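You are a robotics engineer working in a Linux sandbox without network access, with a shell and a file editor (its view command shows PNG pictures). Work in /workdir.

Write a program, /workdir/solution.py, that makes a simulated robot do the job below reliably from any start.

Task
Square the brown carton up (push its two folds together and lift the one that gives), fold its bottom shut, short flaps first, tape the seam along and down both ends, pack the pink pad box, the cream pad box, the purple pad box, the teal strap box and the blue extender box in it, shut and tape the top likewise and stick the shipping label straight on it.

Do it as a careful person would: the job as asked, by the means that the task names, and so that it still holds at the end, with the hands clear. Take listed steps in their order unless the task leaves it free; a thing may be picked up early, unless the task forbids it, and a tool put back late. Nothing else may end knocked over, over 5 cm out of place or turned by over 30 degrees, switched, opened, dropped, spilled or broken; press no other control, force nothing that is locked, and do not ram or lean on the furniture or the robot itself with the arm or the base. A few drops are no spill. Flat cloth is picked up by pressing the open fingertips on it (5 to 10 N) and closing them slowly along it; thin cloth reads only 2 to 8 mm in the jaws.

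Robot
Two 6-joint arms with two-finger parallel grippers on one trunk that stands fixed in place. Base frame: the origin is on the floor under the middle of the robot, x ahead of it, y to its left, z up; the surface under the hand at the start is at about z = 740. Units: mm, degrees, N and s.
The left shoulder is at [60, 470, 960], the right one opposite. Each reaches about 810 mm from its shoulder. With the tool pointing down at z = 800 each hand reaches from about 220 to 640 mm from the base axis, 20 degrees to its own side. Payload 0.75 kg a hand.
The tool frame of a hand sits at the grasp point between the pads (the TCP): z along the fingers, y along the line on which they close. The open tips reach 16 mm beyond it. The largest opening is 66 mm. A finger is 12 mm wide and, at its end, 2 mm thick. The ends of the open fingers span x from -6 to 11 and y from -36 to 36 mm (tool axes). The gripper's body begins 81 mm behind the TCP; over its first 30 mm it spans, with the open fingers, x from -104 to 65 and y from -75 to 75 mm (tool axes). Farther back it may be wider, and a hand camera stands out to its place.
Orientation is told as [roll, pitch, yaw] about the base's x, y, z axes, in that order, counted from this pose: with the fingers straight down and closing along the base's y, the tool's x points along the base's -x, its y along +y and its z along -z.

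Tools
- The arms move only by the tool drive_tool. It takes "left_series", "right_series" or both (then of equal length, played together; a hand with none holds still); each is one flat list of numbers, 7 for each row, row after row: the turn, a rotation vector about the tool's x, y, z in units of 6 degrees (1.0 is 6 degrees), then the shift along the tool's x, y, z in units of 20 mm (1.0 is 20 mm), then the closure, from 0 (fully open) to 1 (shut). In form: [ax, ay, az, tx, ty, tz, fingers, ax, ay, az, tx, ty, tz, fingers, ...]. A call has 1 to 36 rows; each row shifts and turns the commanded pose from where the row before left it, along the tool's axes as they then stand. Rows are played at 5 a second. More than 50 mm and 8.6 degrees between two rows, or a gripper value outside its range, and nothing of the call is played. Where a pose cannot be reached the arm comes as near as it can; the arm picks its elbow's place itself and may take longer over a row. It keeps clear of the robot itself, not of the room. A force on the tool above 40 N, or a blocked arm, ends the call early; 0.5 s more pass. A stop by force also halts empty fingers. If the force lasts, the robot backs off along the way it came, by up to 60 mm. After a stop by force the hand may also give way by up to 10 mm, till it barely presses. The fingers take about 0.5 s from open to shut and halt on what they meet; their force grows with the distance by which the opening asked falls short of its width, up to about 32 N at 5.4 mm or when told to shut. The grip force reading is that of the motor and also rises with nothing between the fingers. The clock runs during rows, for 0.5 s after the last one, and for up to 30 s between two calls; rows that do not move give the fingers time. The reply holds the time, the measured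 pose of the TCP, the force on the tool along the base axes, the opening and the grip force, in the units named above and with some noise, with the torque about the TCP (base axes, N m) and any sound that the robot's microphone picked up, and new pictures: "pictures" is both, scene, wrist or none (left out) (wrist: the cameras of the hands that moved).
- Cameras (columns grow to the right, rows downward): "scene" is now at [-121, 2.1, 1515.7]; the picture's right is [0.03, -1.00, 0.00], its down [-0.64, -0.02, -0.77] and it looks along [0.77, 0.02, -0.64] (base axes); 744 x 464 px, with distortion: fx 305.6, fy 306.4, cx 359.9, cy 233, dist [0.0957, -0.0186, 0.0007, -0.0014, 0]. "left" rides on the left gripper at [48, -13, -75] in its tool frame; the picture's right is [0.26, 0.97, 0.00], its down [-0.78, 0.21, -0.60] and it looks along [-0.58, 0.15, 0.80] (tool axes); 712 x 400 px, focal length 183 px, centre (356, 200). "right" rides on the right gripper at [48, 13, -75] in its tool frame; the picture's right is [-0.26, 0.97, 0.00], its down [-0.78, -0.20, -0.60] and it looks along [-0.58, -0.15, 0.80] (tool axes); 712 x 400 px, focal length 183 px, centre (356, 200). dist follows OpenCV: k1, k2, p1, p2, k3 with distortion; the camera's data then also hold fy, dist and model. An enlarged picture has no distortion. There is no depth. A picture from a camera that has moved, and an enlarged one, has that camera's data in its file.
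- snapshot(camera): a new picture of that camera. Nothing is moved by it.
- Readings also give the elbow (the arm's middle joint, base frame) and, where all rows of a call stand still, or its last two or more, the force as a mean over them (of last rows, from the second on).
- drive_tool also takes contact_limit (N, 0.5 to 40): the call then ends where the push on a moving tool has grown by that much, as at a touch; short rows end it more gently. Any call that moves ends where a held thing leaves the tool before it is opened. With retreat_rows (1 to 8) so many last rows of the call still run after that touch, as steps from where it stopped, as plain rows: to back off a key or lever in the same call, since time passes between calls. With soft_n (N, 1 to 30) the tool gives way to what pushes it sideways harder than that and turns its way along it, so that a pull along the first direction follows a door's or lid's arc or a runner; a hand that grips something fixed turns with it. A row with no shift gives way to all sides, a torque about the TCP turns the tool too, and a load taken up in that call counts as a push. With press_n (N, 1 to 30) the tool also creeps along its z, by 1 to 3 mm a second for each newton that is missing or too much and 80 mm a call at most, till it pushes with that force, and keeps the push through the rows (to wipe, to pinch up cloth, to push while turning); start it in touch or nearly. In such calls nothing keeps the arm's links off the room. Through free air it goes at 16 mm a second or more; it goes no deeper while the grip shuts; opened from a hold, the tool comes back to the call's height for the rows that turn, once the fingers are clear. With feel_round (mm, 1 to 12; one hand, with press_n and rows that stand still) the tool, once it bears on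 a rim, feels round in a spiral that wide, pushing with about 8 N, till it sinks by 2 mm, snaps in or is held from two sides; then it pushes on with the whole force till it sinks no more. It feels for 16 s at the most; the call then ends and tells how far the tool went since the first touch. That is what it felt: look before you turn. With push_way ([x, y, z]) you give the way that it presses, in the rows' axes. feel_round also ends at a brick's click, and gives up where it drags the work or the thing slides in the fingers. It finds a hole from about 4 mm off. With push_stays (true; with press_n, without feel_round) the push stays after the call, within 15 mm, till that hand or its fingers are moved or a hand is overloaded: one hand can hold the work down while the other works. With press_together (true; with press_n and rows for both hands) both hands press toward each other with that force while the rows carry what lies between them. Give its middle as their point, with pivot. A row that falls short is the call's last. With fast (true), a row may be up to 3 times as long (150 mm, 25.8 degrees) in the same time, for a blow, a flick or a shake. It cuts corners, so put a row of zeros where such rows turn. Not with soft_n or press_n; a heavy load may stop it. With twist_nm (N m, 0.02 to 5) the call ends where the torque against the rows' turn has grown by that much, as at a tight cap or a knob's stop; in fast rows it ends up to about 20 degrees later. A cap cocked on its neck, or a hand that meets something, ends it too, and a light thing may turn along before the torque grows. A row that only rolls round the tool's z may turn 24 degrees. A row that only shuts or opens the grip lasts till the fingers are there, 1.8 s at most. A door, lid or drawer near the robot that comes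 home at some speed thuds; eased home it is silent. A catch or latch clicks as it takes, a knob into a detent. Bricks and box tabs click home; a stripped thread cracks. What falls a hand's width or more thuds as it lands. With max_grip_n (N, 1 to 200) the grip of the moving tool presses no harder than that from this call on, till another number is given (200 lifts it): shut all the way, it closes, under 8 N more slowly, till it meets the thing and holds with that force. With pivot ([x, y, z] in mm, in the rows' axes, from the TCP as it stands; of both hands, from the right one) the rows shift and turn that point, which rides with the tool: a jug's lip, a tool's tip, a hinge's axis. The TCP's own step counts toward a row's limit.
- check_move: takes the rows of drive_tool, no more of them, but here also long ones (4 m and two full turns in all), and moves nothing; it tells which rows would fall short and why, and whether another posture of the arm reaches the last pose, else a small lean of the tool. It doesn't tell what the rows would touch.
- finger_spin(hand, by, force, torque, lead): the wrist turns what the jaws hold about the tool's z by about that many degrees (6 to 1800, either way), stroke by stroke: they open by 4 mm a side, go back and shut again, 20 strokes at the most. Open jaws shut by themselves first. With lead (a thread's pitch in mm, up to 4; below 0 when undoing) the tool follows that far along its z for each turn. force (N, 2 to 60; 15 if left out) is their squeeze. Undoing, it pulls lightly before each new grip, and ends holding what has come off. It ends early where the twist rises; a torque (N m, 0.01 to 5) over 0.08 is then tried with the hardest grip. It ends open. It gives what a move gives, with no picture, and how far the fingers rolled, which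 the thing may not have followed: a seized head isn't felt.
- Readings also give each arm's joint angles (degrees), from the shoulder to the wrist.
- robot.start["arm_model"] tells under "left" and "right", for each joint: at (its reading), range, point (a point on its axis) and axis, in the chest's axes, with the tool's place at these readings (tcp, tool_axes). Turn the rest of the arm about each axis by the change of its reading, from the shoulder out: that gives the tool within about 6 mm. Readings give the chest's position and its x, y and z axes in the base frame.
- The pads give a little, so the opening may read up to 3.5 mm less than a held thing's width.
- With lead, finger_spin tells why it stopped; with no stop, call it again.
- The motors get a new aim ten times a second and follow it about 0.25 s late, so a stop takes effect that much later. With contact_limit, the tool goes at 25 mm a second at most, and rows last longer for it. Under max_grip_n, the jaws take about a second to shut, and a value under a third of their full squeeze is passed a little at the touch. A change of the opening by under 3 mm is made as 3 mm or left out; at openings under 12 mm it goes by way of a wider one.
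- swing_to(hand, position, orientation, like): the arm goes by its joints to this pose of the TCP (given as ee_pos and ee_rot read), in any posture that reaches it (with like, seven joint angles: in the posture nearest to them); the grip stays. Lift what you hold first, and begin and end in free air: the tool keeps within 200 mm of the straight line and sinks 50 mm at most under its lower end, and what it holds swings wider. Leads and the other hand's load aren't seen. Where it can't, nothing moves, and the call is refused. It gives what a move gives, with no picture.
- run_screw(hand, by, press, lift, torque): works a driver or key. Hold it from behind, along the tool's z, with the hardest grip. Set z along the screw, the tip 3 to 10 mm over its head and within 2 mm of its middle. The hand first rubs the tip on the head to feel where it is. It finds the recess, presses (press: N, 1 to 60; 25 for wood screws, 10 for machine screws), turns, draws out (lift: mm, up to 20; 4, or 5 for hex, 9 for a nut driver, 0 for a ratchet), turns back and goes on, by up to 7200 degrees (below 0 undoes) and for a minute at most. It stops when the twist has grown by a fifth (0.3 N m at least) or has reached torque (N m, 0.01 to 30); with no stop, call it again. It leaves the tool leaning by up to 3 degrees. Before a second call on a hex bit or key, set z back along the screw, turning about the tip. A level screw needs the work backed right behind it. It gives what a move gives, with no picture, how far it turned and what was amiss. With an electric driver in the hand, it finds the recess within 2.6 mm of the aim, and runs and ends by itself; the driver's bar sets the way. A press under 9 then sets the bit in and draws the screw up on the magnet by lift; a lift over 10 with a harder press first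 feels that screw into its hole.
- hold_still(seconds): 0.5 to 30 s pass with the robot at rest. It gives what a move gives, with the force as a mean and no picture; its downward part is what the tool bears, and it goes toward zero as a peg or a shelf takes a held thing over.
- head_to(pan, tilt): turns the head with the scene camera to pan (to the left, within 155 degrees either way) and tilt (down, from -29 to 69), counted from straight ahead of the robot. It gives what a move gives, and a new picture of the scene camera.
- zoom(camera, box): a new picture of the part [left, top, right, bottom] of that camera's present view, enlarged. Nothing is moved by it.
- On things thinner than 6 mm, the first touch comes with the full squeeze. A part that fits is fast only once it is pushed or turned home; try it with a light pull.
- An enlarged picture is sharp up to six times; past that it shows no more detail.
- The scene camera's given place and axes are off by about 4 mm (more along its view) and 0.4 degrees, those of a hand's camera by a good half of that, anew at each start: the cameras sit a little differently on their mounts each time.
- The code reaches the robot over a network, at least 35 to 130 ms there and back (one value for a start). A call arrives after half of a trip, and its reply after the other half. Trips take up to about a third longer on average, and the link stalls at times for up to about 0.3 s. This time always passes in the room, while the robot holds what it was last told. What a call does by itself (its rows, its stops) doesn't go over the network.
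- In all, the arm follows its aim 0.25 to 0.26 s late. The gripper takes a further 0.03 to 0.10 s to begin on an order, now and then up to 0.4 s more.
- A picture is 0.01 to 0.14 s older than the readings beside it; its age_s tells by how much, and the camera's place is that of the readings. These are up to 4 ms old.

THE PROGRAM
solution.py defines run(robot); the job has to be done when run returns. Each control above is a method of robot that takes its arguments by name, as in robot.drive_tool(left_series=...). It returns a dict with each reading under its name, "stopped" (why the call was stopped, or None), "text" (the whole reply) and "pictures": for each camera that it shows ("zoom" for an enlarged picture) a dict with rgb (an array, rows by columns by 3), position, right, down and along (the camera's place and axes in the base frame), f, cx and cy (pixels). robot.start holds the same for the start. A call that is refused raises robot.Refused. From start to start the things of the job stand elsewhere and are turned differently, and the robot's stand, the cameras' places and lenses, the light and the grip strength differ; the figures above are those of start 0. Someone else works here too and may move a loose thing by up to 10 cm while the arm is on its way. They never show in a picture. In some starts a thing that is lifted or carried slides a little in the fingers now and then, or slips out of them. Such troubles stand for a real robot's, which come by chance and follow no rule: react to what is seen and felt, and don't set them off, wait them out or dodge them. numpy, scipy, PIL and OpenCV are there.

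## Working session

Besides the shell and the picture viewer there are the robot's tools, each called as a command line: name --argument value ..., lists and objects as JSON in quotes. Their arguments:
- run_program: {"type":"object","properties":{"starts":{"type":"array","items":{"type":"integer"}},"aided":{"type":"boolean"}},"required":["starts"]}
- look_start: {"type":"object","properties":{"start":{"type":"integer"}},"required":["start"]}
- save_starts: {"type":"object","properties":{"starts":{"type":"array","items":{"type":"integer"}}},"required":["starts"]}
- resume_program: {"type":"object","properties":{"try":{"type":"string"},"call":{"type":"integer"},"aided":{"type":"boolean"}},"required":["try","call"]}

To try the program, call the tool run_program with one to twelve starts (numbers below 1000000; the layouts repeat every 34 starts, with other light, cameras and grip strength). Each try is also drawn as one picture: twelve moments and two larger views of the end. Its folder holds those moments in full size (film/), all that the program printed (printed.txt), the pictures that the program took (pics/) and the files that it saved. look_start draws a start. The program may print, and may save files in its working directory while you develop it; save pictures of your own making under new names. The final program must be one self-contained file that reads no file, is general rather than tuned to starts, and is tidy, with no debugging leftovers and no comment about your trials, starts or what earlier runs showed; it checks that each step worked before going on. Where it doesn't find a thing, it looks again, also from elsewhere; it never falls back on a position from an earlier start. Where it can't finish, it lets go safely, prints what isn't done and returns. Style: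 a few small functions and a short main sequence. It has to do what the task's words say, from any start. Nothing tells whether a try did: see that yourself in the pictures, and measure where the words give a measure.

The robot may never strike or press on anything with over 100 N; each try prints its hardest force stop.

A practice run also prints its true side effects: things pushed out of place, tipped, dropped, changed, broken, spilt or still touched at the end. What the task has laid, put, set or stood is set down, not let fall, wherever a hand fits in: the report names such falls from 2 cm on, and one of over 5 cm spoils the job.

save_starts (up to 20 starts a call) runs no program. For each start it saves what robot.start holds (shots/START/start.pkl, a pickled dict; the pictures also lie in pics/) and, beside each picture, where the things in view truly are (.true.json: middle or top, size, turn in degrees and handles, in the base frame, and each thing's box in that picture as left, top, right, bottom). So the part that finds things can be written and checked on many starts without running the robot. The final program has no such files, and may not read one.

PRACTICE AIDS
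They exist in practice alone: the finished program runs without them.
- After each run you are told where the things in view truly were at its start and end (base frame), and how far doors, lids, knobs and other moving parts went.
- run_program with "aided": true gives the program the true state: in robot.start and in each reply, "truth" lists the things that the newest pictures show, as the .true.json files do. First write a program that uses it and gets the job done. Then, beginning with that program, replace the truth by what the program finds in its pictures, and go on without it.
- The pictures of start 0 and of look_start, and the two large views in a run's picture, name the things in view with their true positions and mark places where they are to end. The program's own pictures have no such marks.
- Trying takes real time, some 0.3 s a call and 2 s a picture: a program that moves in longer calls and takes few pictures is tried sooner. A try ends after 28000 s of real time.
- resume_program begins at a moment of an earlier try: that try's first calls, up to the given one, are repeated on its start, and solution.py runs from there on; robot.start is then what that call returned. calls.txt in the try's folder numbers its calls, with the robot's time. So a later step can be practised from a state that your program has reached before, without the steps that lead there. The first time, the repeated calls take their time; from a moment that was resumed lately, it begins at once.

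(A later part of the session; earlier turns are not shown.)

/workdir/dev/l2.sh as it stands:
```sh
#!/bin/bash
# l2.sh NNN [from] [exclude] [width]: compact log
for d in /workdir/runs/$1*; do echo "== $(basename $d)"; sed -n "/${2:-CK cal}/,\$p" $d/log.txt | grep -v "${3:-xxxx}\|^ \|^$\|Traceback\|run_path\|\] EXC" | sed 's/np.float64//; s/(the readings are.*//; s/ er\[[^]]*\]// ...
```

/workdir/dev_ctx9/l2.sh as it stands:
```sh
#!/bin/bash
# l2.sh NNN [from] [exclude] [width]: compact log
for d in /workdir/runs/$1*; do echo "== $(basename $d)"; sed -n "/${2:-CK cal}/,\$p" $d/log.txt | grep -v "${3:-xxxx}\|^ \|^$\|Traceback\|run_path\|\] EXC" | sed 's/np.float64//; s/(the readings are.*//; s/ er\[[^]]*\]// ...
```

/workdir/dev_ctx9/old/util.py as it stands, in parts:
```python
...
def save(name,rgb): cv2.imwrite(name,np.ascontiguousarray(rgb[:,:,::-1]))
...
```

```bash
cd /workdir; for s in 21 15 33; do dev/l2.sh 074_start$s "CK held" "locate\|press\|best\|FAILED\|where\|exc" 120 | awk '/heard:/{gsub(/.*heard: /,""); gsub(/\x27\]/,""); h=h" "$0; next} /roll/{print $0" <"h">"; h=""; next} {print}' | sed 's/ true / T/; s/ mine / M/; s/, / /g' | sed -n '2,75p' | awk '/sounds/{print; n++; if(n==1){c=8}; next} {if(n<1||c-->0)print}'; done
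```

```text
[180] CK held t=270.9 C [301 -244 876] -76 tilt 90 back.b=90 back.wall=90 front.b=90 left.b=90 left.wall=90 right.b=90
[192] lifted pivot -2.9 O-err [-7.5 -4. -3.4] w 21.9 
[193] grip [0.9 0.5 -2. -0.1 -4.4 0.7] 0.89
[198] grip [3.7 2.4 0.1 0.2 -0.1 -0.7] 0.71
[199] roll [162. -36. 20.] w 21.9 T[159. -7. -44.] M[157. 1. -39.] F 3 C [301 -244] -76 <>
[203] roll [104. -38. 20.] w 23.8 T[143. -7. -36.] M[119. 3. -36.] F 18 C [304 -243] -76 <>
[204] roll [104. -20. 20.] w 23.8 T[137. -8. -22.] M[113. 1. -22.] F 14 C [303 -243] -76 <>
[205] roll [162. -20. 20.] w 22.2 T[168. 5. -27.] M[160. 3. -22.] F 14 C [303 -243] -76 <>
[206] roll [162. -36. 20.] w 22.2 T[169. 4. -42.] M[161. 2. -36.] F 3 C [303 -243] -76 <>
[210] roll [94. -38. 20.] w 23.4 T[133. 7. -36.] M[113. 4. -33.] F 19 C [302 -238] -75 <>
[211] roll [94. -20. 20.] w 23.4 T[128. 5. -23.] M[108. 1. -20.] F 15 C [302 -238] -75 < rip>
[212] roll [94. -7. 20.] w 23.4 T[127. 5. -10.] M[107. 3. -7.] F 15 C [302 -238] -75 <>
[213] roll [128. 6. 20.] w 22.4 T[139. 10. -1.] M[127. 5. 6.] F 14 C [302 -238] -75 <>
[214] roll [120. 22. 22.] w 22.2 T[129. 7. 17.] M[117. 2. 24.] F 16 C [302 -238] -75 <>
[215] roll [105. 18. 25.] w 22.2 T[114. 10. 14.] M[103. 4. 21.] F 13 C [302 -238] -75 <>
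[216] roll [103. 9. 25.] w 22.2 T[116. 10. 10.] M[107. 4. 17.] F 4 C [302 -238] -75 <>
[217] roll [101. 3. 25.] w 22.4 T[122. 9. 8.] M[111. 5. 13.] F 7 C [302 -238] -75 <>
[218] roll [98. -2. 25.] w 22.8 T[127. 7. 4.] M[110. 3. 8.] F 6 C [302 -238] -75 <>
[219] roll [75. -2. 25.] w 23.9 T[120. 9. 9.] M[91. 3. 8.] F 16 C [302 -238] -75 <>
[220] roll [50. -2. 25.] w 24.3 T[89. 8. 13.] M[56. 2. 10.] F 13 C [302 -238] -75 < rip>
[227] roll [20. -2. 25.] w 24.3 T[60. 9. 12.] M[27. 5. 11.] F 13 C [302 -238] -75 < rip>
[228] roll [-7. -2. 26.] w 24.3 T[32. 7. 12.] M[-0. 4. 10.] F 13 C [302 -238] -75 < rip>
[229] roll [-34. -2. 31.] w 24.3 T[2. 7. 13.] M[-31. 1. 8.] F 16 C [302 -238] -75 < rip rip>
[230] roll [-61. -2. 36.] w 24.3 T[-27. 4. 12.] M[-59. 1. 5.] F 19 C [302 -238] -75 < rip>
[231] roll [-88. -2. 41.] w 24.1 T[-54. 10. 13.] M[-85. 2. 5.] F 21 C [302 -238] -75 <>
[232] roll [-115. -2. 46.] w 23.9 T[-86. 14. 12.] M[-114. 3. 3.] F 26 C [302 -238] -75 <>
[233] roll [-136. -2. 46.] w 23.8 T[-107. 12. 13.] M[-134. 3. 5.] F 29 C [302 -238] -75 <>
[234] roll [-154. -4. 46.] w 23.8 T[-123. 13. 13.] M[-149. 4. 5.] F 31 C [302 -238] -75 < snap>
[238] roll [-110. -4. 46.] w 24.9 T[-73. 11. 13.] M[-109. 2. -4.] F 25 C [302 -238] -75 < rip rip rip>
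[239] roll [-110. -18. 46.] w 25.8 T[-65. 12. 14.] M[-105. 6. -10.] F 14 C [302 -238] -75 < rip>
[240] roll [-110. -32. 46.] w 29.4 T[-52. 9. 13.] M[-99. 4. -21.] F 13 C [302 -238] -75 <>
[241] roll [-124. -38. 36.] w 33.6 T[-49. 11. 12.] M[-110. 7. -23.] F 24 C [302 -238] -75 <>
[242] roll [-124. -38. 26.] w 35 T[-41. 12. 14.] M[-113. 10. -13.] F 27 C [303 -237] -75 < rip>
[243] roll [-164. -30. 36.] w 36.3 T[-87. -4. 13.] M[-156. -3. -25.] F 23 C [302 -238] -75 < rip>
[244] roll [-164. 70. 30.] w 22 T[-161. -16. 44.] M[-169. -5. 55.] F 32 C [302 -238] -75 < rip>
[245] roll [168. 110. 20.] w 22 T[169. -12. 85.] M[162. 1. 96.] F 15 C [302 -238] -75 < snap>
[245] sounds 30 1 6 1 4 0
[248] grip [-11. -1.5 -0.2 -0.5 0.6 -0.8] 0.69
[249] roll [162. -36. 20.] w 22 T[160. -9. -43.] M[160. 0. -41.] F 3 C [302 -238] -75 <>
[253] roll [104. -38. 20.] w 22 T[106. -6. -39.] M[106. 2. -37.] F 15 C [296 -217] -74 <>
[254] roll [104. -20. 20.] w 22 T[104. -5. -24.] M[103. 4. -22.] F 14 C [296 -215] -74 <>
[255] roll [162. -20. 20.] w 22 T[161. -5. -22.] M[161. 3. -20.] F 15 C [296 -215] -74 <>
[256] roll [162. -36. 20.] w 22 T[164. -7. -36.] M[162. 3. -34.] F 3 C [296 -215] -74 <>
[258] roll [94. -38. 20.] w 22 T[95. -8. -41.] M[95. 2. -39.] F 16 C [294 -208] -73 <>
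[259] roll [94. -20. 20.] w 22 T[94. -6. -26.] M[93. 3. -25.] F 14 C [293 -206] -73 <>
[192] CK held t=295.9 C [293 -245 876] -76 tilt 90 back.b=90 back.wall=88 front.b=90 front.t=4 left.b=90 left.wall=92 
[207] lifted pivot -2.7 O-err [-1.3 3.1 -1.9] w 21.9 
[208] grip [-1.7 0.5 -3.7 0. -3.9 0.2] 0.88
[213] grip [4.7 1.8 0.1 0.3 -0.5 -0.4] 0.72
[214] roll [162. -36. 20.] w 21.9 T[153. -7. -43.] M[158. 1. -39.] F 5 C [293 -245] -76 <>
[218] roll [104. -38. 20.] w 23.1 T[137. -5. -35.] M[124. 2. -34.] F 17 C [293 -245] -76 <>
[219] roll [104. -20. 20.] w 23.2 T[131. -3. -19.] M[117. 3. -19.] F 16 C [293 -245] -76 < rip>
[220] roll [104. -7. 20.] w 23.2 T[130. -2. -7.] M[117. 2. -6.] F 15 C [293 -245] -76 <>
[221] roll [128. 6. 20.] w 22.1 T[131. 4. 1.] M[130. 4. 6.] F 12 C [293 -245] -76 <>
[222] roll [120. 22. 22.] w 22.1 T[118. 4. 18.] M[118. 4. 23.] F 16 C [293 -245] -76 <>
[223] roll [105. 18. 25.] w 22.1 T[103. 3. 14.] M[103. 2. 20.] F 15 C [293 -245] -76 <>
[224] roll [103. 9. 25.] w 22.1 T[104. 6. 14.] M[103. 7. 19.] F 8 C [293 -245] -76 < rip>
[225] roll [101. 3. 25.] w 22.1 T[102. 8. 13.] M[103. 8. 18.] F 11 C [293 -245] -76 <>
[226] roll [98. -2. 25.] w 22.1 T[103. 6. 13.] M[103. 7. 18.] F 12 C [293 -245] -76 <>
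[227] roll [75. -2. 25.] w 22.2 T[90. -3. 13.] M[86. 2. 16.] F 11 C [293 -245] -76 < rip>
[228] roll [50. -2. 25.] w 22.3 T[65. -4. 13.] M[61. 3. 16.] F 11 C [293 -245] -76 < rip>
[235] roll [20. -2. 25.] w 22.3 T[35. -4. 13.] M[30. 2. 16.] F 12 C [293 -245] -76 < rip>
[236] roll [-7. -2. 26.] w 22.3 T[8. -5. 12.] M[3. 4. 16.] F 13 C [293 -245] -76 < rip>
[237] roll [-34. -2. 31.] w 22.3 T[-22. -6. 12.] M[-26. 2. 15.] F 15 C [293 -245] -76 < rip>
[238] roll [-61. -2. 36.] w 22.3 T[-49. -9. 13.] M[-54. 1. 14.] F 17 C [293 -245] -76 < rip rip>
[239] roll [-88. -2. 41.] w 22.3 T[-78. -7. 12.] M[-82. 2. 13.] F 19 C [293 -245] -76 < rip>
[240] roll [-115. -2. 46.] w 22.3 T[-105. -9. 11.] M[-109. 1. 12.] F 20 C [293 -245] -76 < rip rip>
[241] roll [-136. -2. 46.] w 22.3 T[-129. -7. 12.] M[-134. 2. 11.] F 23 C [293 -245] -76 <>
[242] roll [-154. -4. 46.] w 21.9 T[-156. -11. -8.] M[-155. 0. -3.] F 33 C [293 -245] -76 <>
[243] roll [-110. -4. 46.] w 21.9 T[-119. -10. -20.] M[-119. 1. -10.] F 31 C [293 -245] -76 <>
[244] roll [-110. -18. 46.] w 21.9 T[-119. -8. -34.] M[-118. 2. -23.] F 13 C [293 -245] -76 <>
[245] roll [-110. -32. 46.] w 21.9 T[-119. -8. -45.] M[-118. 2. -33.] F 8 C [293 -245] -76 < snap>
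[246] roll [-164. -30. 36.] w 21.9 T[-169. -7. -41.] M[-165. 4. -28.] F 26 C [293 -245] -76 <>
[247] roll [-164. 70. 30.] w 21.9 T[-169. -6. 55.] M[-166. 5. 67.] F 27 C [293 -245] -76 <>
[248] roll [168. 110. 20.] w 21.9 T[162. -3. 100.] M[167. 4. 112.] F 14 C [293 -245] -76 <>
[248] sounds 20 1 11 0 0 1
[251] grip [-6.8 0.8 0. -0.1 -0.2 1.2] 0.74
[252] roll [162. -36. 20.] w 21.9 T[158. -6. -43.] M[160. 1. -38.] F 4 C [293 -245] -76 <>
[255] roll [104. -38. 20.] w 21.8 T[114. -3. -40.] M[112. 4. -37.] F 16 C [293 -245] -76 <>
[256] roll [104. -20. 20.] w 21.8 T[111. -5. -26.] M[109. 3. -23.] F 14 C [293 -245] -76 <>
[257] roll [162. -20. 20.] w 21.8 T[162. -1. -26.] M[161. 5. -22.] F 15 C [293 -245] -76 <>
[258] roll [162. -36. 20.] w 21.8 T[163. -4. -41.] M[161. 3. -36.] F 4 C [293 -245] -76 <>
[259] roll [94. -38. 20.] w 21.8 T[103. -4. -41.] M[102. 3. -38.] F 17 C [293 -245] -76 <>
[260] roll [94. -20. 20.] w 21.8 T[98. -4. -26.] M[99. 3. -22.] F 14 C [293 -245] -76 <>
[206] CK held t=304.3 C [296 -246 876] -76 tilt 90 back.b=90 back.wall=89 front.b=90 front.t=4 left.b=90 left.wall=91 
[221] lifted pivot -4 O-err [-4.7 1.2 -5.4] w 21.8 
[222] grip [-1.4 0.1 -1.6 0.2 -4.6 -0.1] 0.75
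[228] grip [2.6 2.2 0.1 0.1 -0.1 0. ] 0.73
[229] roll [162. -36. 20.] w 21.8 T[156. -7. -42.] M[158. 2. -38.] F 4 C [296 -246] -76 <>
[232] roll [104. -38. 20.] w 22.6 T[137. -6. -36.] M[126. 2. -35.] F 20 C [296 -246] -76 <>
[233] roll [104. -20. 20.] w 22.6 T[130. 0. -23.] M[118. 3. -22.] F 15 C [296 -246] -76 < rip>
[234] roll [104. -7. 20.] w 22.6 T[129. 1. -11.] M[118. 3. -9.] F 15 C [296 -246] -76 < rip>
[235] roll [128. 6. 20.] w 22.2 T[131. 3. -1.] M[128. 3. 3.] F 13 C [296 -246] -76 <>
[236] roll [120. 22. 22.] w 22.2 T[122. 4. 17.] M[119. 3. 22.] F 16 C [296 -246] -76 <>
[237] roll [105. 18. 25.] w 22.2 T[108. 5. 13.] M[104. 3. 18.] F 16 C [296 -246] -76 <>
[238] roll [103. 9. 25.] w 21.8 T[108. 7. 14.] M[104. 8. 17.] F 11 C [296 -246] -76 < rip>
[239] roll [101. 3. 25.] w 21.8 T[107. 4. 13.] M[105. 7. 17.] F 12 C [296 -246] -76 <>
[240] roll [98. -2. 25.] w 21.8 T[108. 4. 13.] M[105. 6. 17.] F 13 C [296 -246] -76 <>
[241] roll [75. -2. 25.] w 22.2 T[94. -3. 13.] M[88. 2. 15.] F 11 C [296 -246] -76 < rip>
[242] roll [50. -2. 25.] w 22.2 T[68. -3. 12.] M[63. 3. 14.] F 11 C [296 -246] -76 < rip>
[249] roll [20. -2. 25.] w 22.2 T[41. -4. 13.] M[33. 2. 14.] F 13 C [296 -246] -76 < rip>
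[250] roll [-7. -2. 26.] w 22.2 T[12. -5. 13.] M[5. 3. 14.] F 12 C [296 -246] -76 < rip>
[251] roll [-34. -2. 31.] w 22.2 T[-16. -5. 13.] M[-25. 3. 13.] F 14 C [296 -246] -76 < rip>
[252] roll [-61. -2. 36.] w 22.2 T[-42. -8. 13.] M[-51. 1. 12.] F 16 C [296 -246] -76 < rip>
[253] roll [-88. -2. 41.] w 22.2 T[-73. -5. 13.] M[-81. 2. 11.] F 19 C [296 -246] -76 < rip rip>
[254] roll [-115. -2. 46.] w 22.2 T[-98. -6. 12.] M[-107. 1. 10.] F 23 C [296 -246] -76 < rip>
[255] roll [-136. -2. 46.] w 22.2 T[-121. -6. 12.] M[-127. 1. 10.] F 25 C [296 -246] -76 < rip>
[256] roll [-154. -4. 46.] w 21.8 T[-150. -7. -8.] M[-153. -0. -5.] F 32 C [296 -246] -76 <>
[259] roll [-110. -4. 46.] w 21.8 T[-124. -9. -12.] M[-125. -0. -8.] F 32 C [296 -246] -76 < rip>
[260] roll [-110. -18. 46.] w 21.8 T[-125. -8. -22.] M[-125. 2. -18.] F 12 C [296 -246] -76 < rip>
[261] roll [-110. -32. 46.] w 21.8 T[-124. -6. -31.] M[-124. 4. -27.] F 20 C [296 -246] -76 < snap>
[262] roll [-164. -30. 36.] w 21.8 T[-162. -4. -27.] M[-163. 5. -23.] F 26 C [296 -246] -76 <>
[263] roll [-164. 70. 30.] w 21.8 T[-166. -5. 67.] M[-163. 4. 72.] F 27 C [296 -246] -76 <>
[264] roll [168. 110. 20.] w 21.8 T[166. -1. 113.] M[170. 6. 119.] F 14 C [296 -246] -76 <>
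[264] sounds 20 1 12 0 2 1
[265] warm 0.48 1.29
[268] grip [-1.5 0.5 0. -0.5 0.1 -0.1] 0.75
[269] roll [162. -36. 20.] w 21.8 T[155. -9. -43.] M[157. 0. -39.] F 4 C [314 -266] -70 <>
[273] roll [104. -38. 20.] w 23 T[142. -21. -30.] M[125. 3. -33.] F 19 C [314 -266] -70 <>
[274] roll [104. -20. 20.] w 23 T[134. -22. -17.] M[115. 2. -21.] F 15 C [314 -266] -70 <>
[275] roll [162. -20. 20.] w 21.8 T[159. -20. -23.] M[159. 4. -20.] F 14 C [314 -266] -70 <>
[276] roll [162. -36. 20.] w 21.8 T[162. -21. -37.] M[161. 3. -34.] F 4 C [314 -266] -70 <>
[278] roll [94. -38. 20.] w 23 T[131. -38. -29.] M[113. 2. -35.] F 19 C [314 -266] -70 <>
```

```bash
cd /workdir; ls runs/074_start15/pics | tail -22 | tr '\n' ' '; ls runs/074_start15/film; echo; ls runs/074_start33/pics | tail -22 | tr '\n' ' '; cat dev/mont.py; grep -n "snapshot\|zoom" runs/074_start15/calls.txt | tail -14 | cut -c1-100
```

```text
350_left.json 350_left.png 359_zoom.json 359_zoom.png 360_zoom.json 360_zoom.png 361_scene.json 361_scene.png 374_zoom.json 374_zoom.png 377_zoom.json 377_zoom.png 380_left.json 380_left.png 390_zoom.json 390_zoom.png 391_zoom.json 391_zoom.png 392_scene.json 392_scene.png 405_scene.json 405_scene.png 00_0s.png
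01_32s.png
02_54s.png
03_90s.png
04_114s.png
05_165s.png
06_208s.png
07_286s.png
08_354s.png
09_465s.png
10_535s.png
11_563s.png

374_zoom.json 374_zoom.png 378_zoom.json 378_zoom.png 381_left.json 381_left.png 386_right.json 386_right.png 389_scene.json 389_scene.png 396_zoom.json 396_zoom.png 399_zoom.json 399_zoom.png 402_left.json 402_left.png 407_right.json 407_right.png 410_scene.json 410_scene.png 417_scene.json 417_scene.png import sys
from PIL import Image, ImageDraw
out=sys.argv[1]; cols=int(sys.argv[2]); fs=sys.argv[3:]
ims=[Image.open(f).convert('RGB') for f in fs]
w=max(i.width for i in ims); h=max(i.height for i in ims)
sc=min(1,1600/(w*cols))
w2,h2=int(w*sc),int(h*sc)
W=Image.new('RGB',(w2*cols,h2*((len(ims)+cols-1)//cols)))
for k,(f,i) in enumerate(zip(fs,ims)):
    i=i.resize((int(i.width*sc),int(i.height*sc)),Image.LANCZOS); ImageDraw.Draw(i).text((2,2),f.split('/')[-1],fill=(255,255,0))
    W.paste(i,((k%cols)*w2,(k//cols)*h2))
W.save(out)
287:287 465.1 s snapshot
300:300 487.7 s zoom
303:303 489.7 s zoom
306:306 493.6 s snapshot
315:315 506.4 s zoom
316:316 506.7 s zoom
317:317 507.0 s snapshot
330:330 525.4 s zoom
333:333 527.4 s zoom
336:336 531.2 s snapshot
345:345 544.0 s zoom
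346:346 544.3 s zoom
347:347 544.5 s snapshot
360:360 562.9 s snapshot
```

```bash
cd /workdir; ls runs/074_start15/pics/*.png | sed 's/.*\///' | tail -20 | tr '\n' ' '; echo; ls runs/074_start33/pics/*.png | sed 's/.*\///' | tail -22 | tr '\n' ' '; python3 dev/mont.py view/a.png 2 runs/074_start15/pics/359_zoom.png runs/074_start15/pics/390_zoom.png runs/074_start15/film/11_563s.png runs/074_start33/pics/374_zoom.png
```

```text
227_zoom.png 231_zoom.png 244_zoom.png 249_zoom.png 290_zoom.png 309_zoom.png 330_scene.png 343_zoom.png 347_zoom.png 350_left.png 359_zoom.png 360_zoom.png 361_scene.png 374_zoom.png 377_zoom.png 380_left.png 390_zoom.png 391_zoom.png 392_scene.png 405_scene.png 
200_zoom.png 223_zoom.png 238_zoom.png 239_zoom.png 243_zoom.png 255_zoom.png 262_zoom.png 302_zoom.png 305_zoom.png 334_zoom.png 355_scene.png 374_zoom.png 378_zoom.png 381_left.png 386_right.png 389_scene.png 396_zoom.png 399_zoom.png 402_left.png 407_right.png 410_scene.png 417_scene.png 
```

View /workdir/view/a.png

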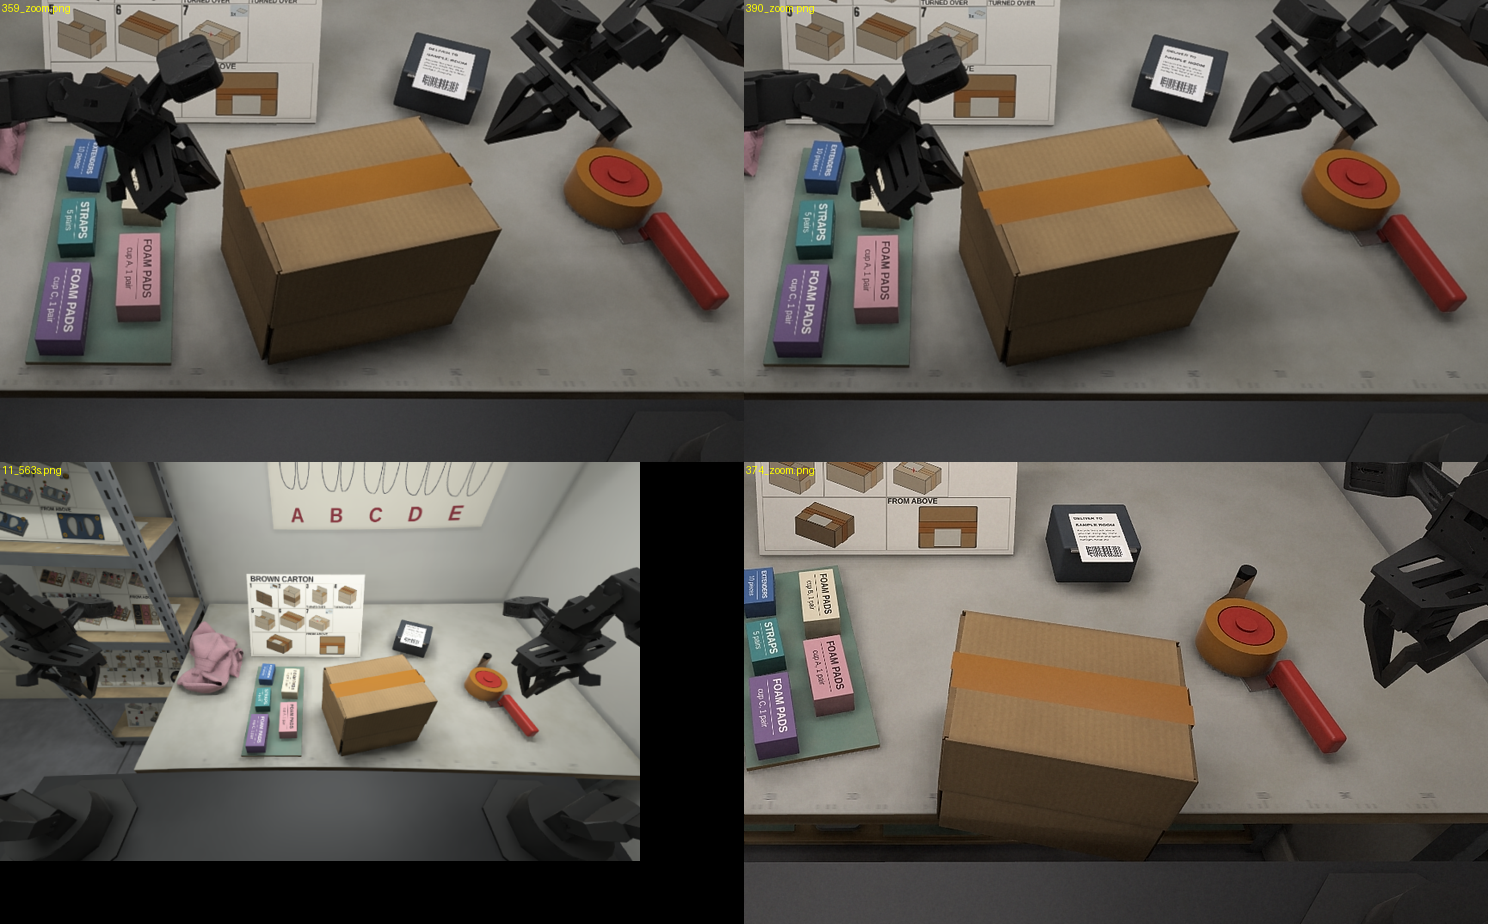

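```bash
cd /workdir; cat > dev/crop.py <<'EOF'
"""crop.py cols file:x0,y0,x1,y1 ... -> view/a.png (each crop scaled to 400 high)"""
import sys
from PIL import Image, ImageDraw
cols=int(sys.argv[1]); ims=[]
for a in sys.argv[2:]:
    f,b=a.split(':'); i=Image.open(f).convert('RGB').crop([int(c) for c in b.split(',')]); s=min(400/i.height,400/i.width); i=i.resize((int(i.width*s),int(i.height*s)),Image.LANCZOS)
    ImageDraw.Draw(i).text((2,2),f.replace('runs/','').replace('pics/',''),fill=(255,255,0)); ims.append(i)
W=Image.new('RGB',(400*cols,400*((len(ims)+cols-1)//cols)))
for k,i in enumerate(ims): W.paste(i,((k%cols)*400,(k//cols)*400))
W.save('/workdir/view/a.png')
EOF
python3 dev/crop.py 4 runs/074_start15/pics/359_zoom.png:200,160,320,280 runs/074_start15/pics/359_zoom.png:410,120,510,220 runs/074_start33/pics/302_zoom.png:0,0,744,464 runs/074_start33/pics/305_zoom.png:0,0,744,464
```

```text
(no output)
```

View /workdir/view/a.png

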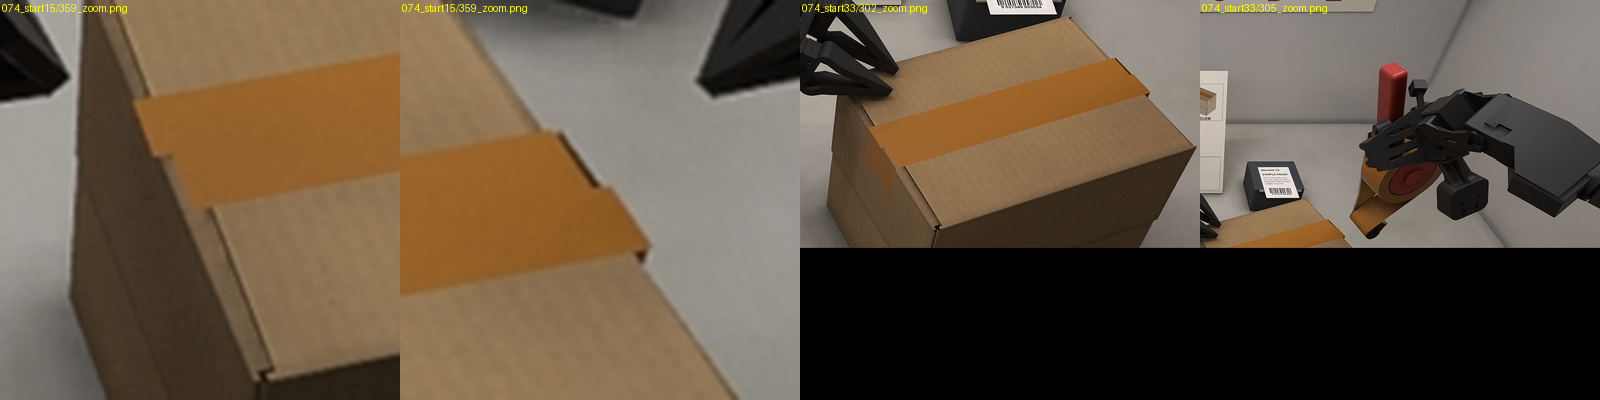

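```bash
cd /workdir; dev/l2.sh 074_start3/ "CK survey" "heard:\|best" 260 | head -24;  dev/l2.sh 074_start33 "CK survey" "heard:\|best\|locate" 200 | head -16; dev/l2.sh 074_start16 "CK square_up" "heard:" 260 | head -14
```

```text
== calls.txt
== ck_calibrate.pkl
== ck_calibrate.txt
== ck_survey.pkl
== ck_survey.txt
== film
== film.png
== kp.txt
== log.txt
== pics
== printed.txt
== solution.py
== 074_start33
[45] CK survey t=36.2 C(old) [470, -115, 742] -90 tilt 0 back.wall=178
[48] opened [480.6 -201.8 -89.7 0.8] score 0.92 match 0.91 | C [470, -115, 742] -90 tilt 0 back.wall=178
[55] slid C [449, -123, 742] -84 tilt 0 back.wall=178 left.wall=2 L p[362.1 -99.4 771.7] e[6.3 -0. 7.8] F[-8. 21. 9.] w0 R p[478.4 -319. 772. ] e[7.4 -0.1 7.5] F[16. 5. 1.] w0
[56] slid C [442, -124, 742] -84 tilt 0 back.wall=178 left.wall=2 L p[355.5 -101.7 771.4] e[-0.2 -2.4 7.5] F[13. -20. -3.] w0 R p[472.7 -319.5 772.2] e[1.7 -0.5 7.7] F[16. 3. 1.] w0
 0 [(14, 19)] 3 [(14, 17)] 6 [(12, 13)] 9 [(15, 17)] 12 [(18, 20)] 15 [(20, 23)]
[75] squeezed 15 5.4 C [444, -122, 742] -84 tilt 0 back.wall=178 left.wall=2 L p[427.4 4.2 763.2] e[3.6 -7.6 13.3] F[-4. 4. 13.] w0 R p[473.5 -418.7 760.2] e[5.2 -19.8 2.6] F[6. -18. 12.] w0
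[77] opened [528.6 -268.6 -71.1 9.2] score 0.70 match 0.47 | C [445, -114, 778] -84 tilt 18 back.wall=178 left.wall=2
[78] FAILED square_up the carton has not opened C [445, -120, 742] -85 tilt 0 back.wall=178 left.wall=2
[78] where L p[429.4 6.3 763.4] e[5.6 -5.4 13.5] F[-3. 4. 12.] w0 R p[470. -418.1 766.8] e[-0.5 0.7 0.3] F[3. 0. 5.] w0
[90] opened [459.5 -209.3 -83.2 0.8] score 0.89 match 0.93 | C [439, -123, 742] -83 tilt 0 back.wall=178
 0 [(4, 8)] 3 [(7, 12)] 6 [(10, 13)] 9 [(12, 15)] 12 [(15, 18)] 15 [(18, 20)] 18 [(21, 22)]
[108] squeezed 18 2.8 C [441, -118, 742] -83 tilt 0 back.wall=178 left.wall=2 L p[427. 7.4 761.4] e[7.6 -4.5 11.5] F[-4. 6. 14.] w0 R p[471.5 -415.7 760. ] e[3.9 -20.4 -0.5] F[12. -18. 2.] w0
[110] opened [456.5 -175.4 -83.8 49.2] score 0.80 match 0.88 | C [441, -120, 742] -84 tilt 0 back.wall=131 left.wall=49
[111] upright C [450, -205, 745] -82 tilt 2 back.wall=86 left.wall=94 L p[432.8 -73.9 761.4] e[4.7 2.8 -0.8] F[7. -8. -11.] w0 R p[461.6 -323.2 928.3] e[2.4 -0.7 11.1] F[-12. -10. 10.] w0
 2 [(13, 20)]
== 074_start16
[96] CK square_up t=127.8 C [362, -23, 742] -81 tilt 0 left.wall=92 right.wall=92
[96] best 1 [400. -180. -65.]
[97] locate lying carton scene [358.6 -14.7 -80.4] score 0.88 match 0.86
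[110] locate lying carton scene [358.4 -14.7 -80.4] score 0.88 match 0.84
 0 [(1, 11), (0, 13)] 2 [(1, 15), (1, 14)] 4 [(3, 20), (3, 15)] 6 [(4, 23), (6, 18)] 8 [(6, 25), (8, 19)] 10 [(7, 28), (11, 23)]
[119] down C [346, -209, 855] -56 tilt 62 back.wall=104 left.wall=76 right.wall=76 L p[393.3 -39.9 886.6] e[-1.6 -1.8 9.7] F[-8. 13. 9.] w44.6 R p[535. -279.7 872.8] e[16.8 -9.5 -4.2] F[-15. -7. 8.] w44.8
[120] skew [404.6 -184.5 -65.9 -0.5] [(0.07894736842105263)] C [346, -209, 855] -56 tilt 62 back.wall=104 left.wall=76 right.wall=76
[133] locate carton with its bottom open scene [389.7 -191.1 -59.3] score 0.55 match 0.17
[136] locate carton with its bottom open scene [389.8 -190.7 -59.7] score 0.55 match 0.16
[137] REFUSED swing_to it found no way there; nothing moved
[140] locate carton with its bottom open left [398.4 -183.1 -69.2] score 0.57 match 0.37
[145] locate carton with its bottom open right [412.3 -195. -79.2] score 0.31 match 0.32
[147] FAILED turn_bottom_up the carton with its bottom open was not found C [349, -205, 860] -56 tilt 62 back.wall=101 left.wall=79 right.wall=79sed: can't read /workdir/runs/074_start3/calls.txt/log.txt: Not a directory
sed: can't read /workdir/runs/074_start3/ck_calibrate.pkl/log.txt: Not a directory
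sed: can't read /workdir/runs/074_start3/ck_calibrate.txt/log.txt: Not a directory
sed: can't read /workdir/runs/074_start3/ck_survey.pkl/log.txt: Not a directory
sed: can't read /workdir/runs/074_start3/ck_survey.txt/log.txt: Not a directory
sed: can't read /workdir/runs/074_start3/film/log.txt: No such file or directory
sed: can't read /workdir/runs/074_start3/film.png/log.txt: Not a directory
sed: can't read /workdir/runs/074_start3/kp.txt/log.txt: Not a directory
sed: can't read /workdir/runs/074_start3/log.txt/log.txt: Not a directory
sed: can't read /workdir/runs/074_start3/pics/log.txt: No such file or directory
sed: can't read /workdir/runs/074_start3/printed.txt/log.txt: Not a directory
sed: can't read /workdir/runs/074_start3/solution.py/log.txt: Not a directory
```

```bash
cd /workdir; for s in 32 13 10; do dev/l2.sh 074_start$s "CK close_bottom" "heard:\| roll \|best\|press \|at box\|locate.*match \(0.[6-9]\|1\)\|seen\| put \|down\|CK \(pink\|cream\|purple\|teal\|blue\)" 190 | cut -c1-190| head -34; done
```

```text
== 074_start32
[255] CK close_bottom t=388.4 C [308, -258, 876] -74 tilt 90 back.b=90 back.wall=89 front.b=90 left.b=90 left.wall=91 right.b=90 right.wall=91
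[289] CK lay_on_side t=439.2 C [375, -201, 915] -72 tilt 180 front.b=90 left.wall=91 right.b=90 right.wall=91
[322] CK stand_upright t=489.9 C [457, -176, 792] -71 tilt 90 back.b=90 back.wall=89 right.b=90 right.wall=91
[365] packed [409, -259, 766] yaw 18 tilt 0 OLD [639, 360, 772] yaw None tilt None C [457, -176, 792] -71 tilt 90 back.wall=89 front.b=90 right.b=90 right.wall=91
[414] packed [390, -194, 763] yaw 19 tilt 0 C [459, -174, 792] -71 tilt 90 back.wall=89 front.b=90 left.wall=91 right.wall=91
[463] packed [370, -134, 766] yaw 19 tilt 0 C [459, -176, 792] -71 tilt 90 back.wall=89 front.b=90 left.b=90 left.wall=91
[509] packed [398, -227, 800] yaw 19 tilt 6 C [459, -176, 792] -71 tilt 90 back.wall=89 left.wall=91 right.b=90 right.wall=91
[522] ! drive_tool ['stopped in row 6 (left hand): the held thing left the tool; the commanded pose is now the measured one']
[522] FAILED pack a move was cut short: stopped in row 6 (left hand): the held thing left the tool; the commanded pose is now the measured one C [459, -176, 792] -71 tilt 90 front.b=90 left.
[522] where L p[327.6 88.6 831.5] e[0. 0. 0.] F[-2. 1. -0.] w0 R p[219.2 -400.6 1099.8] e[-0.8 -0.6 -0.2] F[1. 0. 1.] w54
[580] packed [381, -167, 800] yaw 18 tilt 7 C [459, -176, 792] -71 tilt 90 back.wall=89 front.b=90 left.b=90 left.wall=91 right.wall=91
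[595] short C [459, -175, 792] -71 tilt 90 back.wall=89 left.b=90 left.t=90 left.wall=91 right.b=90 right.t=100 right.wall=91
[602] rolled C [462, -173, 792] -70 tilt 90 back.t=44 back.wall=89 front.t=46 left.b=90 left.t=93 left.wall=91 right.b=90 right.t=92 right.wall=91
[607] behind C [457, -181, 792] -72 tilt 90 back.t=46 back.wall=89 front.t=22 left.b=90 left.t=91 left.wall=91 right.b=90 right.t=86 right.wall=91
[608] far C [455, -186, 792] -73 tilt 90 back.t=47 back.wall=89 front.t=90 left.b=90 left.t=91 left.wall=91 right.b=90 right.t=90 right.wall=91
[613] locate carton with its top ajar scene [373.8 -203.6 -72.7] score 0.83 match 0.59
[617] round C [457, -184, 792] -74 tilt 90 back.t=26 back.wall=89 front.t=90 left.b=90 left.t=90 left.wall=91 right.b=90 right.t=90 right.wall=91
[625] held C [457, -184, 792] -74 tilt 90 back.t=90 back.wall=89 front.t=90 left.b=90 left.t=90 left.wall=91 right.b=90 right.t=90 right.wall=91 L p[354.3 -144.5 857.8] e[8.1 -10.9 43.3] F[-
[626] locate carton with its top shut scene [372.9 -203.3 -72.7] score 0.76 match 0.45
[627] locate carton with its top shut scene [373. -203.1 -72.9] score 0.76 match 0.45
[627] FAILED close_top the carton with its top shut was not found C [457, -184, 792] -74 tilt 90 back.t=90 back.wall=89 front.t=90 left.b=90 left.t=90 left.wall=91 right.b=90 right.t=90 righ
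[627] where L p[354.3 -144.5 857.8] e[8.1 -10.9 43.3] F[-3. 6. 19.] w65.9 R p[221.5 -399.5 1100. ] e[1.5 0.5 0. ] F[9. 3. 6.] w0
[649] ! drive_tool ['stopped in row 15 (right hand): the force on the tool passed its limit at 53 N 
[649] FAILED close_top a move was cut short: stopped in row 15 (right hand): the force on the tool passed its limit at 53 N 
[649] where L p[358.3 -132. 887.5] e[0. 0. 0.] F[12. -22. 2.] w0 R p[405.9 -285.4 888.8] e[0. 0. 0.] F[-5. 1. 1.] w0
[675] short C [464, -171, 792] -71 tilt 90 back.t=42 back.wall=89 front.t=46 left.b=90 left.t=92 left.wall=91 right.b=90 right.t=100 right.wall=91
[682] rolled C [467, -169, 792] -71 tilt 90 back.t=87 back.wall=89 front.t=88 left.b=90 left.t=90 left.wall=91 right.b=90 right.t=90 right.wall=91
[684] ! drive_tool ["right hand out of reach, approached as far as the arm can: row 1 (row 1: the arm can't take that pose from this posture; short by 0 mm and 4 degrees)"]
[684] FAILED close_top a move was cut short: out of reach C [465, -173, 792] -73 tilt 90 back.t=88 back.wall=89 front.t=64 left.b=90 left.t=90 left.wall=91 right.b=90 right.t=90 right.wall=9
[684] where L p[282.5 -131.5 855.1] e[3.7 1.9 1.9] F[-7. 6. 13.] w0 R p[495.9 -267.7 868.7] e[0. 0. 0.] F[4. 0. 3.] w22.3
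[698] at exc L p[219.6 400.8 1099.6] e[-0.4 0.8 -0.4] F[4. -2. 1.] w20 R p[221.1 -399.7 1100.6] e[1.1 0.3 0.6] F[9. 4. 7.] w42.8
[698] C [474, -197, 792] -70 tilt 90 back.t=52 back.wall=89 front.t=51 left.t=88 left.wall=91 right.b=90 right.t=88 right.wall=91
== 074_start13
[265] CK close_bottom t=390.6 C [318, -269, 876] -71 tilt 90 back.b=90 back.wall=89 front.b=90 left.b=90 left.wall=91 right.b=90 right.wall=91
[300] CK lay_on_side t=442.1 C [370, -200, 915] -71 tilt 180 front.b=90 left.wall=91 right.b=90 right.wall=91
[313] locate lying taped carton scene [368.5 -199.7 -70.7] score 0.82 match 0.59
[331] CK stand_upright t=491.6 C [453, -174, 792] -71 tilt 90 back.b=90 back.wall=89 right.b=90 right.wall=91
[375] packed [406, -259, 766] yaw 17 tilt 0 OLD [639, 460, 772] yaw None tilt None C [453, -174, 792] -71 tilt 90 back.wall=89 front.b=90 right.b=90 right.wall=91
[419] packed [387, -197, 763] yaw 18 tilt 0 C [453, -174, 792] -71 tilt 90 back.wall=89 front.b=90 left.wall=91 right.wall=91
[454] FAILED pack the purple box is not in the hand C(old) [453, -174, 792] -71 tilt 90 back.b=90 back.wall=89 front.b=90 left.b=90 left.wall=91
[454] where L p[218.7 400.3 1099.5] e[-1.3 0.3 -0.5] F[4. -3. 2.] w61.4 R p[319.9 18.3 795.2] e[11.8 4.3 18.2] F[-0. -7. 27.] w0
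[480] packed [360, -134, 766] yaw 19 tilt 0 C [453, -174, 792] -71 tilt 90 back.wall=89 front.b=90 left.b=90 left.wall=91 right.wall=91
[524] packed [396, -223, 800] yaw 18 tilt 5 C [453, -174, 792] -71 tilt 90 back.wall=89 front.b=90 left.wall=91 right.b=90 right.wall=91
[564] packed [370, -166, 800] yaw 18 tilt 7 C [453, -174, 792] -71 tilt 90 back.wall=89 front.b=90 left.b=90 left.wall=91 right.wall=91
[579] short C [453, -174, 792] -71 tilt 90 back.wall=89 left.b=90 left.t=92 left.wall=91 right.b=90 right.t=98 right.wall=91
[586] rolled C [455, -172, 792] -70 tilt 90 back.t=47 back.wall=89 front.t=48 left.b=90 left.t=92 left.wall=91 right.b=90 right.t=92 right.wall=91
[591] behind C [447, -185, 792] -74 tilt 90 back.b=90 back.t=49 back.wall=89 front.t=20 left.b=90 left.t=90 left.wall=91 right.t=86 right.wall=91
[592] far C [446, -186, 792] -74 tilt 90 back.t=50 back.wall=89 front.t=90 left.b=90 left.t=90 left.wall=91 right.b=90 right.t=90 right.wall=91
[601] round C [447, -185, 792] -74 tilt 90 back.b=90 back.t=26 back.wall=89 front.t=90 left.b=90 left.t=90 left.wall=91 right.b=90 right.t=90 right.wall=91
[609] held C [447, -185, 792] -74 tilt 90 back.b=90 back.t=90 back.wall=89 front.t=90 left.b=90 left.t=90 left.wall=91 right.b=90 right.t=90 right.wall=91 L p[342.4 -149.7 859.2] e[7.3 -11.3
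[610] CK held2 t=946.2 C [447, -185, 792] -74 tilt 90 back.b=90 back.t=90 back.wall=89 front.t=90 left.b=90 left.t=90 left.wall=91 right.b=90 right.t=90 right.wall=91
[620] lifted pivot -4.6 O-err [0.9 1.7 -4.4] w 21.8 
[621] grip [-0.3 0.2 -1.5 -0.3 -5.3 -0.3] 0.76
[626] grip [7.8 1.7 0.2 0.3 -0.9 0.2] 0.71
[646] grip [-7.5 0.2 -0. -0.5 -1.3 -0.8] 0.70
[669] grip [-6.9 0.4 -0. -0.1 0.1 0.1] 0.71
[703] sounds 20 1 12 0 2 1
[704] warm 0.99 1.28
[716] grip [-15.1 -1.3 -1.4 -0.3 0.1 -0. ] 0.65
[729] CK close_top t=1140.5 C [451, -187, 792] -71 tilt 90 back.b=90 back.t=90 back.wall=89 front.t=90 left.t=90 left.wall=91 right.b=90 right.t=90 right.wall=91
[742] label 55 [642, -286, 878] yaw -73 tilt 62 [714, -263, 777] yaw -73 tilt 0
[749] hanging [-6. -2.8 0.2 14.9] 0.92 [326, -219, 915] yaw 20 tilt 39
[759] CK stick_label t=1185.3 C [452, -188, 792] -70 tilt 90 back.b=90 back.t=90 back.wall=89 front.t=90 left.t=90 left.wall=91 right.b=90 right.t=90 right.wall=91
[769] pressed [327, -230, 845] yaw 20 tilt 0 C [451, -188, 792] -70 tilt 90 back.b=90 back.t=90 back.wall=89 front.t=90 left.b=90 left.t=90 left.wall=91 right.b=90 right.t=90 right.wall=91 R
[774] skew -0.5152078540269116
[774] CK press_label t=1213.1 C [451, -188, 792] -70 tilt 90 back.b=90 back.t=90 back.wall=89 front.t=90 left.t=90 left.wall=91 right.b=90 right.t=90 right.wall=91
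== 074_start10
[254] CK close_bottom t=383.4 C [296, -242, 876] -76 tilt 90 back.b=90 back.wall=89 front.b=90 left.b=90 left.wall=91 right.b=90 right.wall=91
[287] CK lay_on_side t=434 C [390, -200, 915] -72 tilt 180 front.b=90 left.wall=91 right.b=90 right.wall=91
[321] CK stand_upright t=485.5 C [471, -174, 792] -72 tilt 90 back.b=90 back.wall=89 right.b=90 right.wall=91
[359] ! drive_tool ['stopped in row 1 (right hand): the force on the tool passed its limit at 40 N 
[359] FAILED pack a move was cut short: stopped in row 1 (right hand): the force on the tool passed its limit at 40 N 
[359] where L p[219.1 401.1 1099.5] e[-0.9 1.1 -0.5] F[2. 1. 1.] w60.5 R p[343.1 7.5 797.5] e[0. 0. 0.] F[-2. -4. 4.] w21.6
[395] packed [419, -257, 766] yaw 18 tilt 0 OLD [689, 360, 772] yaw None tilt None C [472, -174, 792] -72 tilt 90 back.wall=89 front.b=90 left.wall=91 right.b=90 right.wall=91
[439] packed [400, -196, 763] yaw 18 tilt 0 C [472, -174, 792] -72 tilt 90 back.wall=89 front.b=90 left.wall=91 right.b=90 right.wall=91
[483] packed [380, -132, 766] yaw 17 tilt 0 C [472, -174, 792] -72 tilt 90 back.wall=89 front.b=90 left.b=90 left.wall=91 right.wall=91
[528] packed [408, -224, 800] yaw 18 tilt 6 C [472, -174, 792] -72 tilt 90 back.wall=89 front.b=90 left.wall=91 right.b=90 right.wall=91
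[573] packed [390, -167, 800] yaw 18 tilt 6 C [472, -174, 792] -72 tilt 90 back.wall=89 front.b=90 left.b=90 left.wall=91 right.wall=91
[588] short C [472, -174, 792] -72 tilt 90 back.wall=89 left.b=90 left.t=88 left.wall=91 right.b=90 right.t=100 right.wall=91
[594] rolled C [474, -170, 792] -72 tilt 90 back.t=48 back.wall=89 front.t=48 left.b=90 left.t=92 left.wall=91 right.b=90 right.t=92 right.wall=91
[599] behind C [466, -184, 792] -75 tilt 90 back.t=50 back.wall=89 front.t=18 left.b=90 left.t=90 left.wall=91 right.b=90 right.t=87 right.wall=91
[600] far C [466, -185, 792] -76 tilt 90 back.t=50 back.wall=89 front.t=90 left.b=90 left.t=90 left.wall=91 right.b=90 right.t=90 right.wall=91
[605] locate carton with its top ajar scene [387.1 -202.5 -75.2] score 0.76 match 0.55
[609] round C [466, -184, 792] -76 tilt 90 back.t=25 back.wall=89 front.t=90 left.b=90 left.t=90 left.wall=91 right.b=90 right.t=90 right.wall=91
[618] held C [466, -184, 792] -76 tilt 90 back.t=90 back.wall=89 front.t=90 left.b=90 left.t=90 left.wall=91 right.b=90 right.t=90 right.wall=91 L p[370.3 -142.7 857. ] e[7.6 -11.4 42.5] F[-
[619] locate carton with its top shut scene [386.2 -200.7 -75.1] score 0.69 match 0.52
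[619] CK held2 t=971.1 C [466, -184, 792] -76 tilt 90 back.b=90 back.t=90 back.wall=89 front.t=90 left.b=90 left.t=90 left.wall=91 right.b=90 right.t=90
[632] lifted pivot -4.4 O-err [-2.8 -1.2 -5.6] w 22 
[633] grip [-3.4 0. -1.9 0.3 -4.8 0.4] 0.80
[638] grip [2.9 2.3 0.1 -0.2 0.1 -0.6] 0.67
[675] sounds 20 1 12 0 0 0
[678] grip [-1.1 0.3 0. -0.1 -0.2 0.5] 0.69
[697] grip [-0.2 0.3 0. -0.2 -0.1 -0.3] 0.67
[712] FAILED close_top the tape does not stick all along C [453, -133, 792] -73 tilt 90 back.t=90 front.t=90 left.b=90 left.t=90 left.wall=91 right.b=90 right.t=90
[712] where L p[443.1 -101.1 860.8] e[10. -5.9 46.8] F[-0. 0. 1.] w24.5 R p[426.2 -328.6 1007.9] e[-0.8 -0.9 0.2] F[10. 9. -5.] w21.6
[738] locate carton with its top open scene [387. -194.9 -73.4] score 0.66 match 0.16
[741] locate carton with its top open scene [387.5 -196.7 -73.4] score 0.66 match 0.15
[744] locate carton with its top open left [368.1 -155.2 -75.1] score 0.50 match 0.47
[752] locate carton with its top open scene [375.1 -154.8 -73.9] score 0.65 match 0.52
[754] short C [454, -132, 792] -73 tilt 90 back.t=90 back.wall=89 front.t=90 left.t=90 left.wall=91 right.t=90 right.wall=91
```

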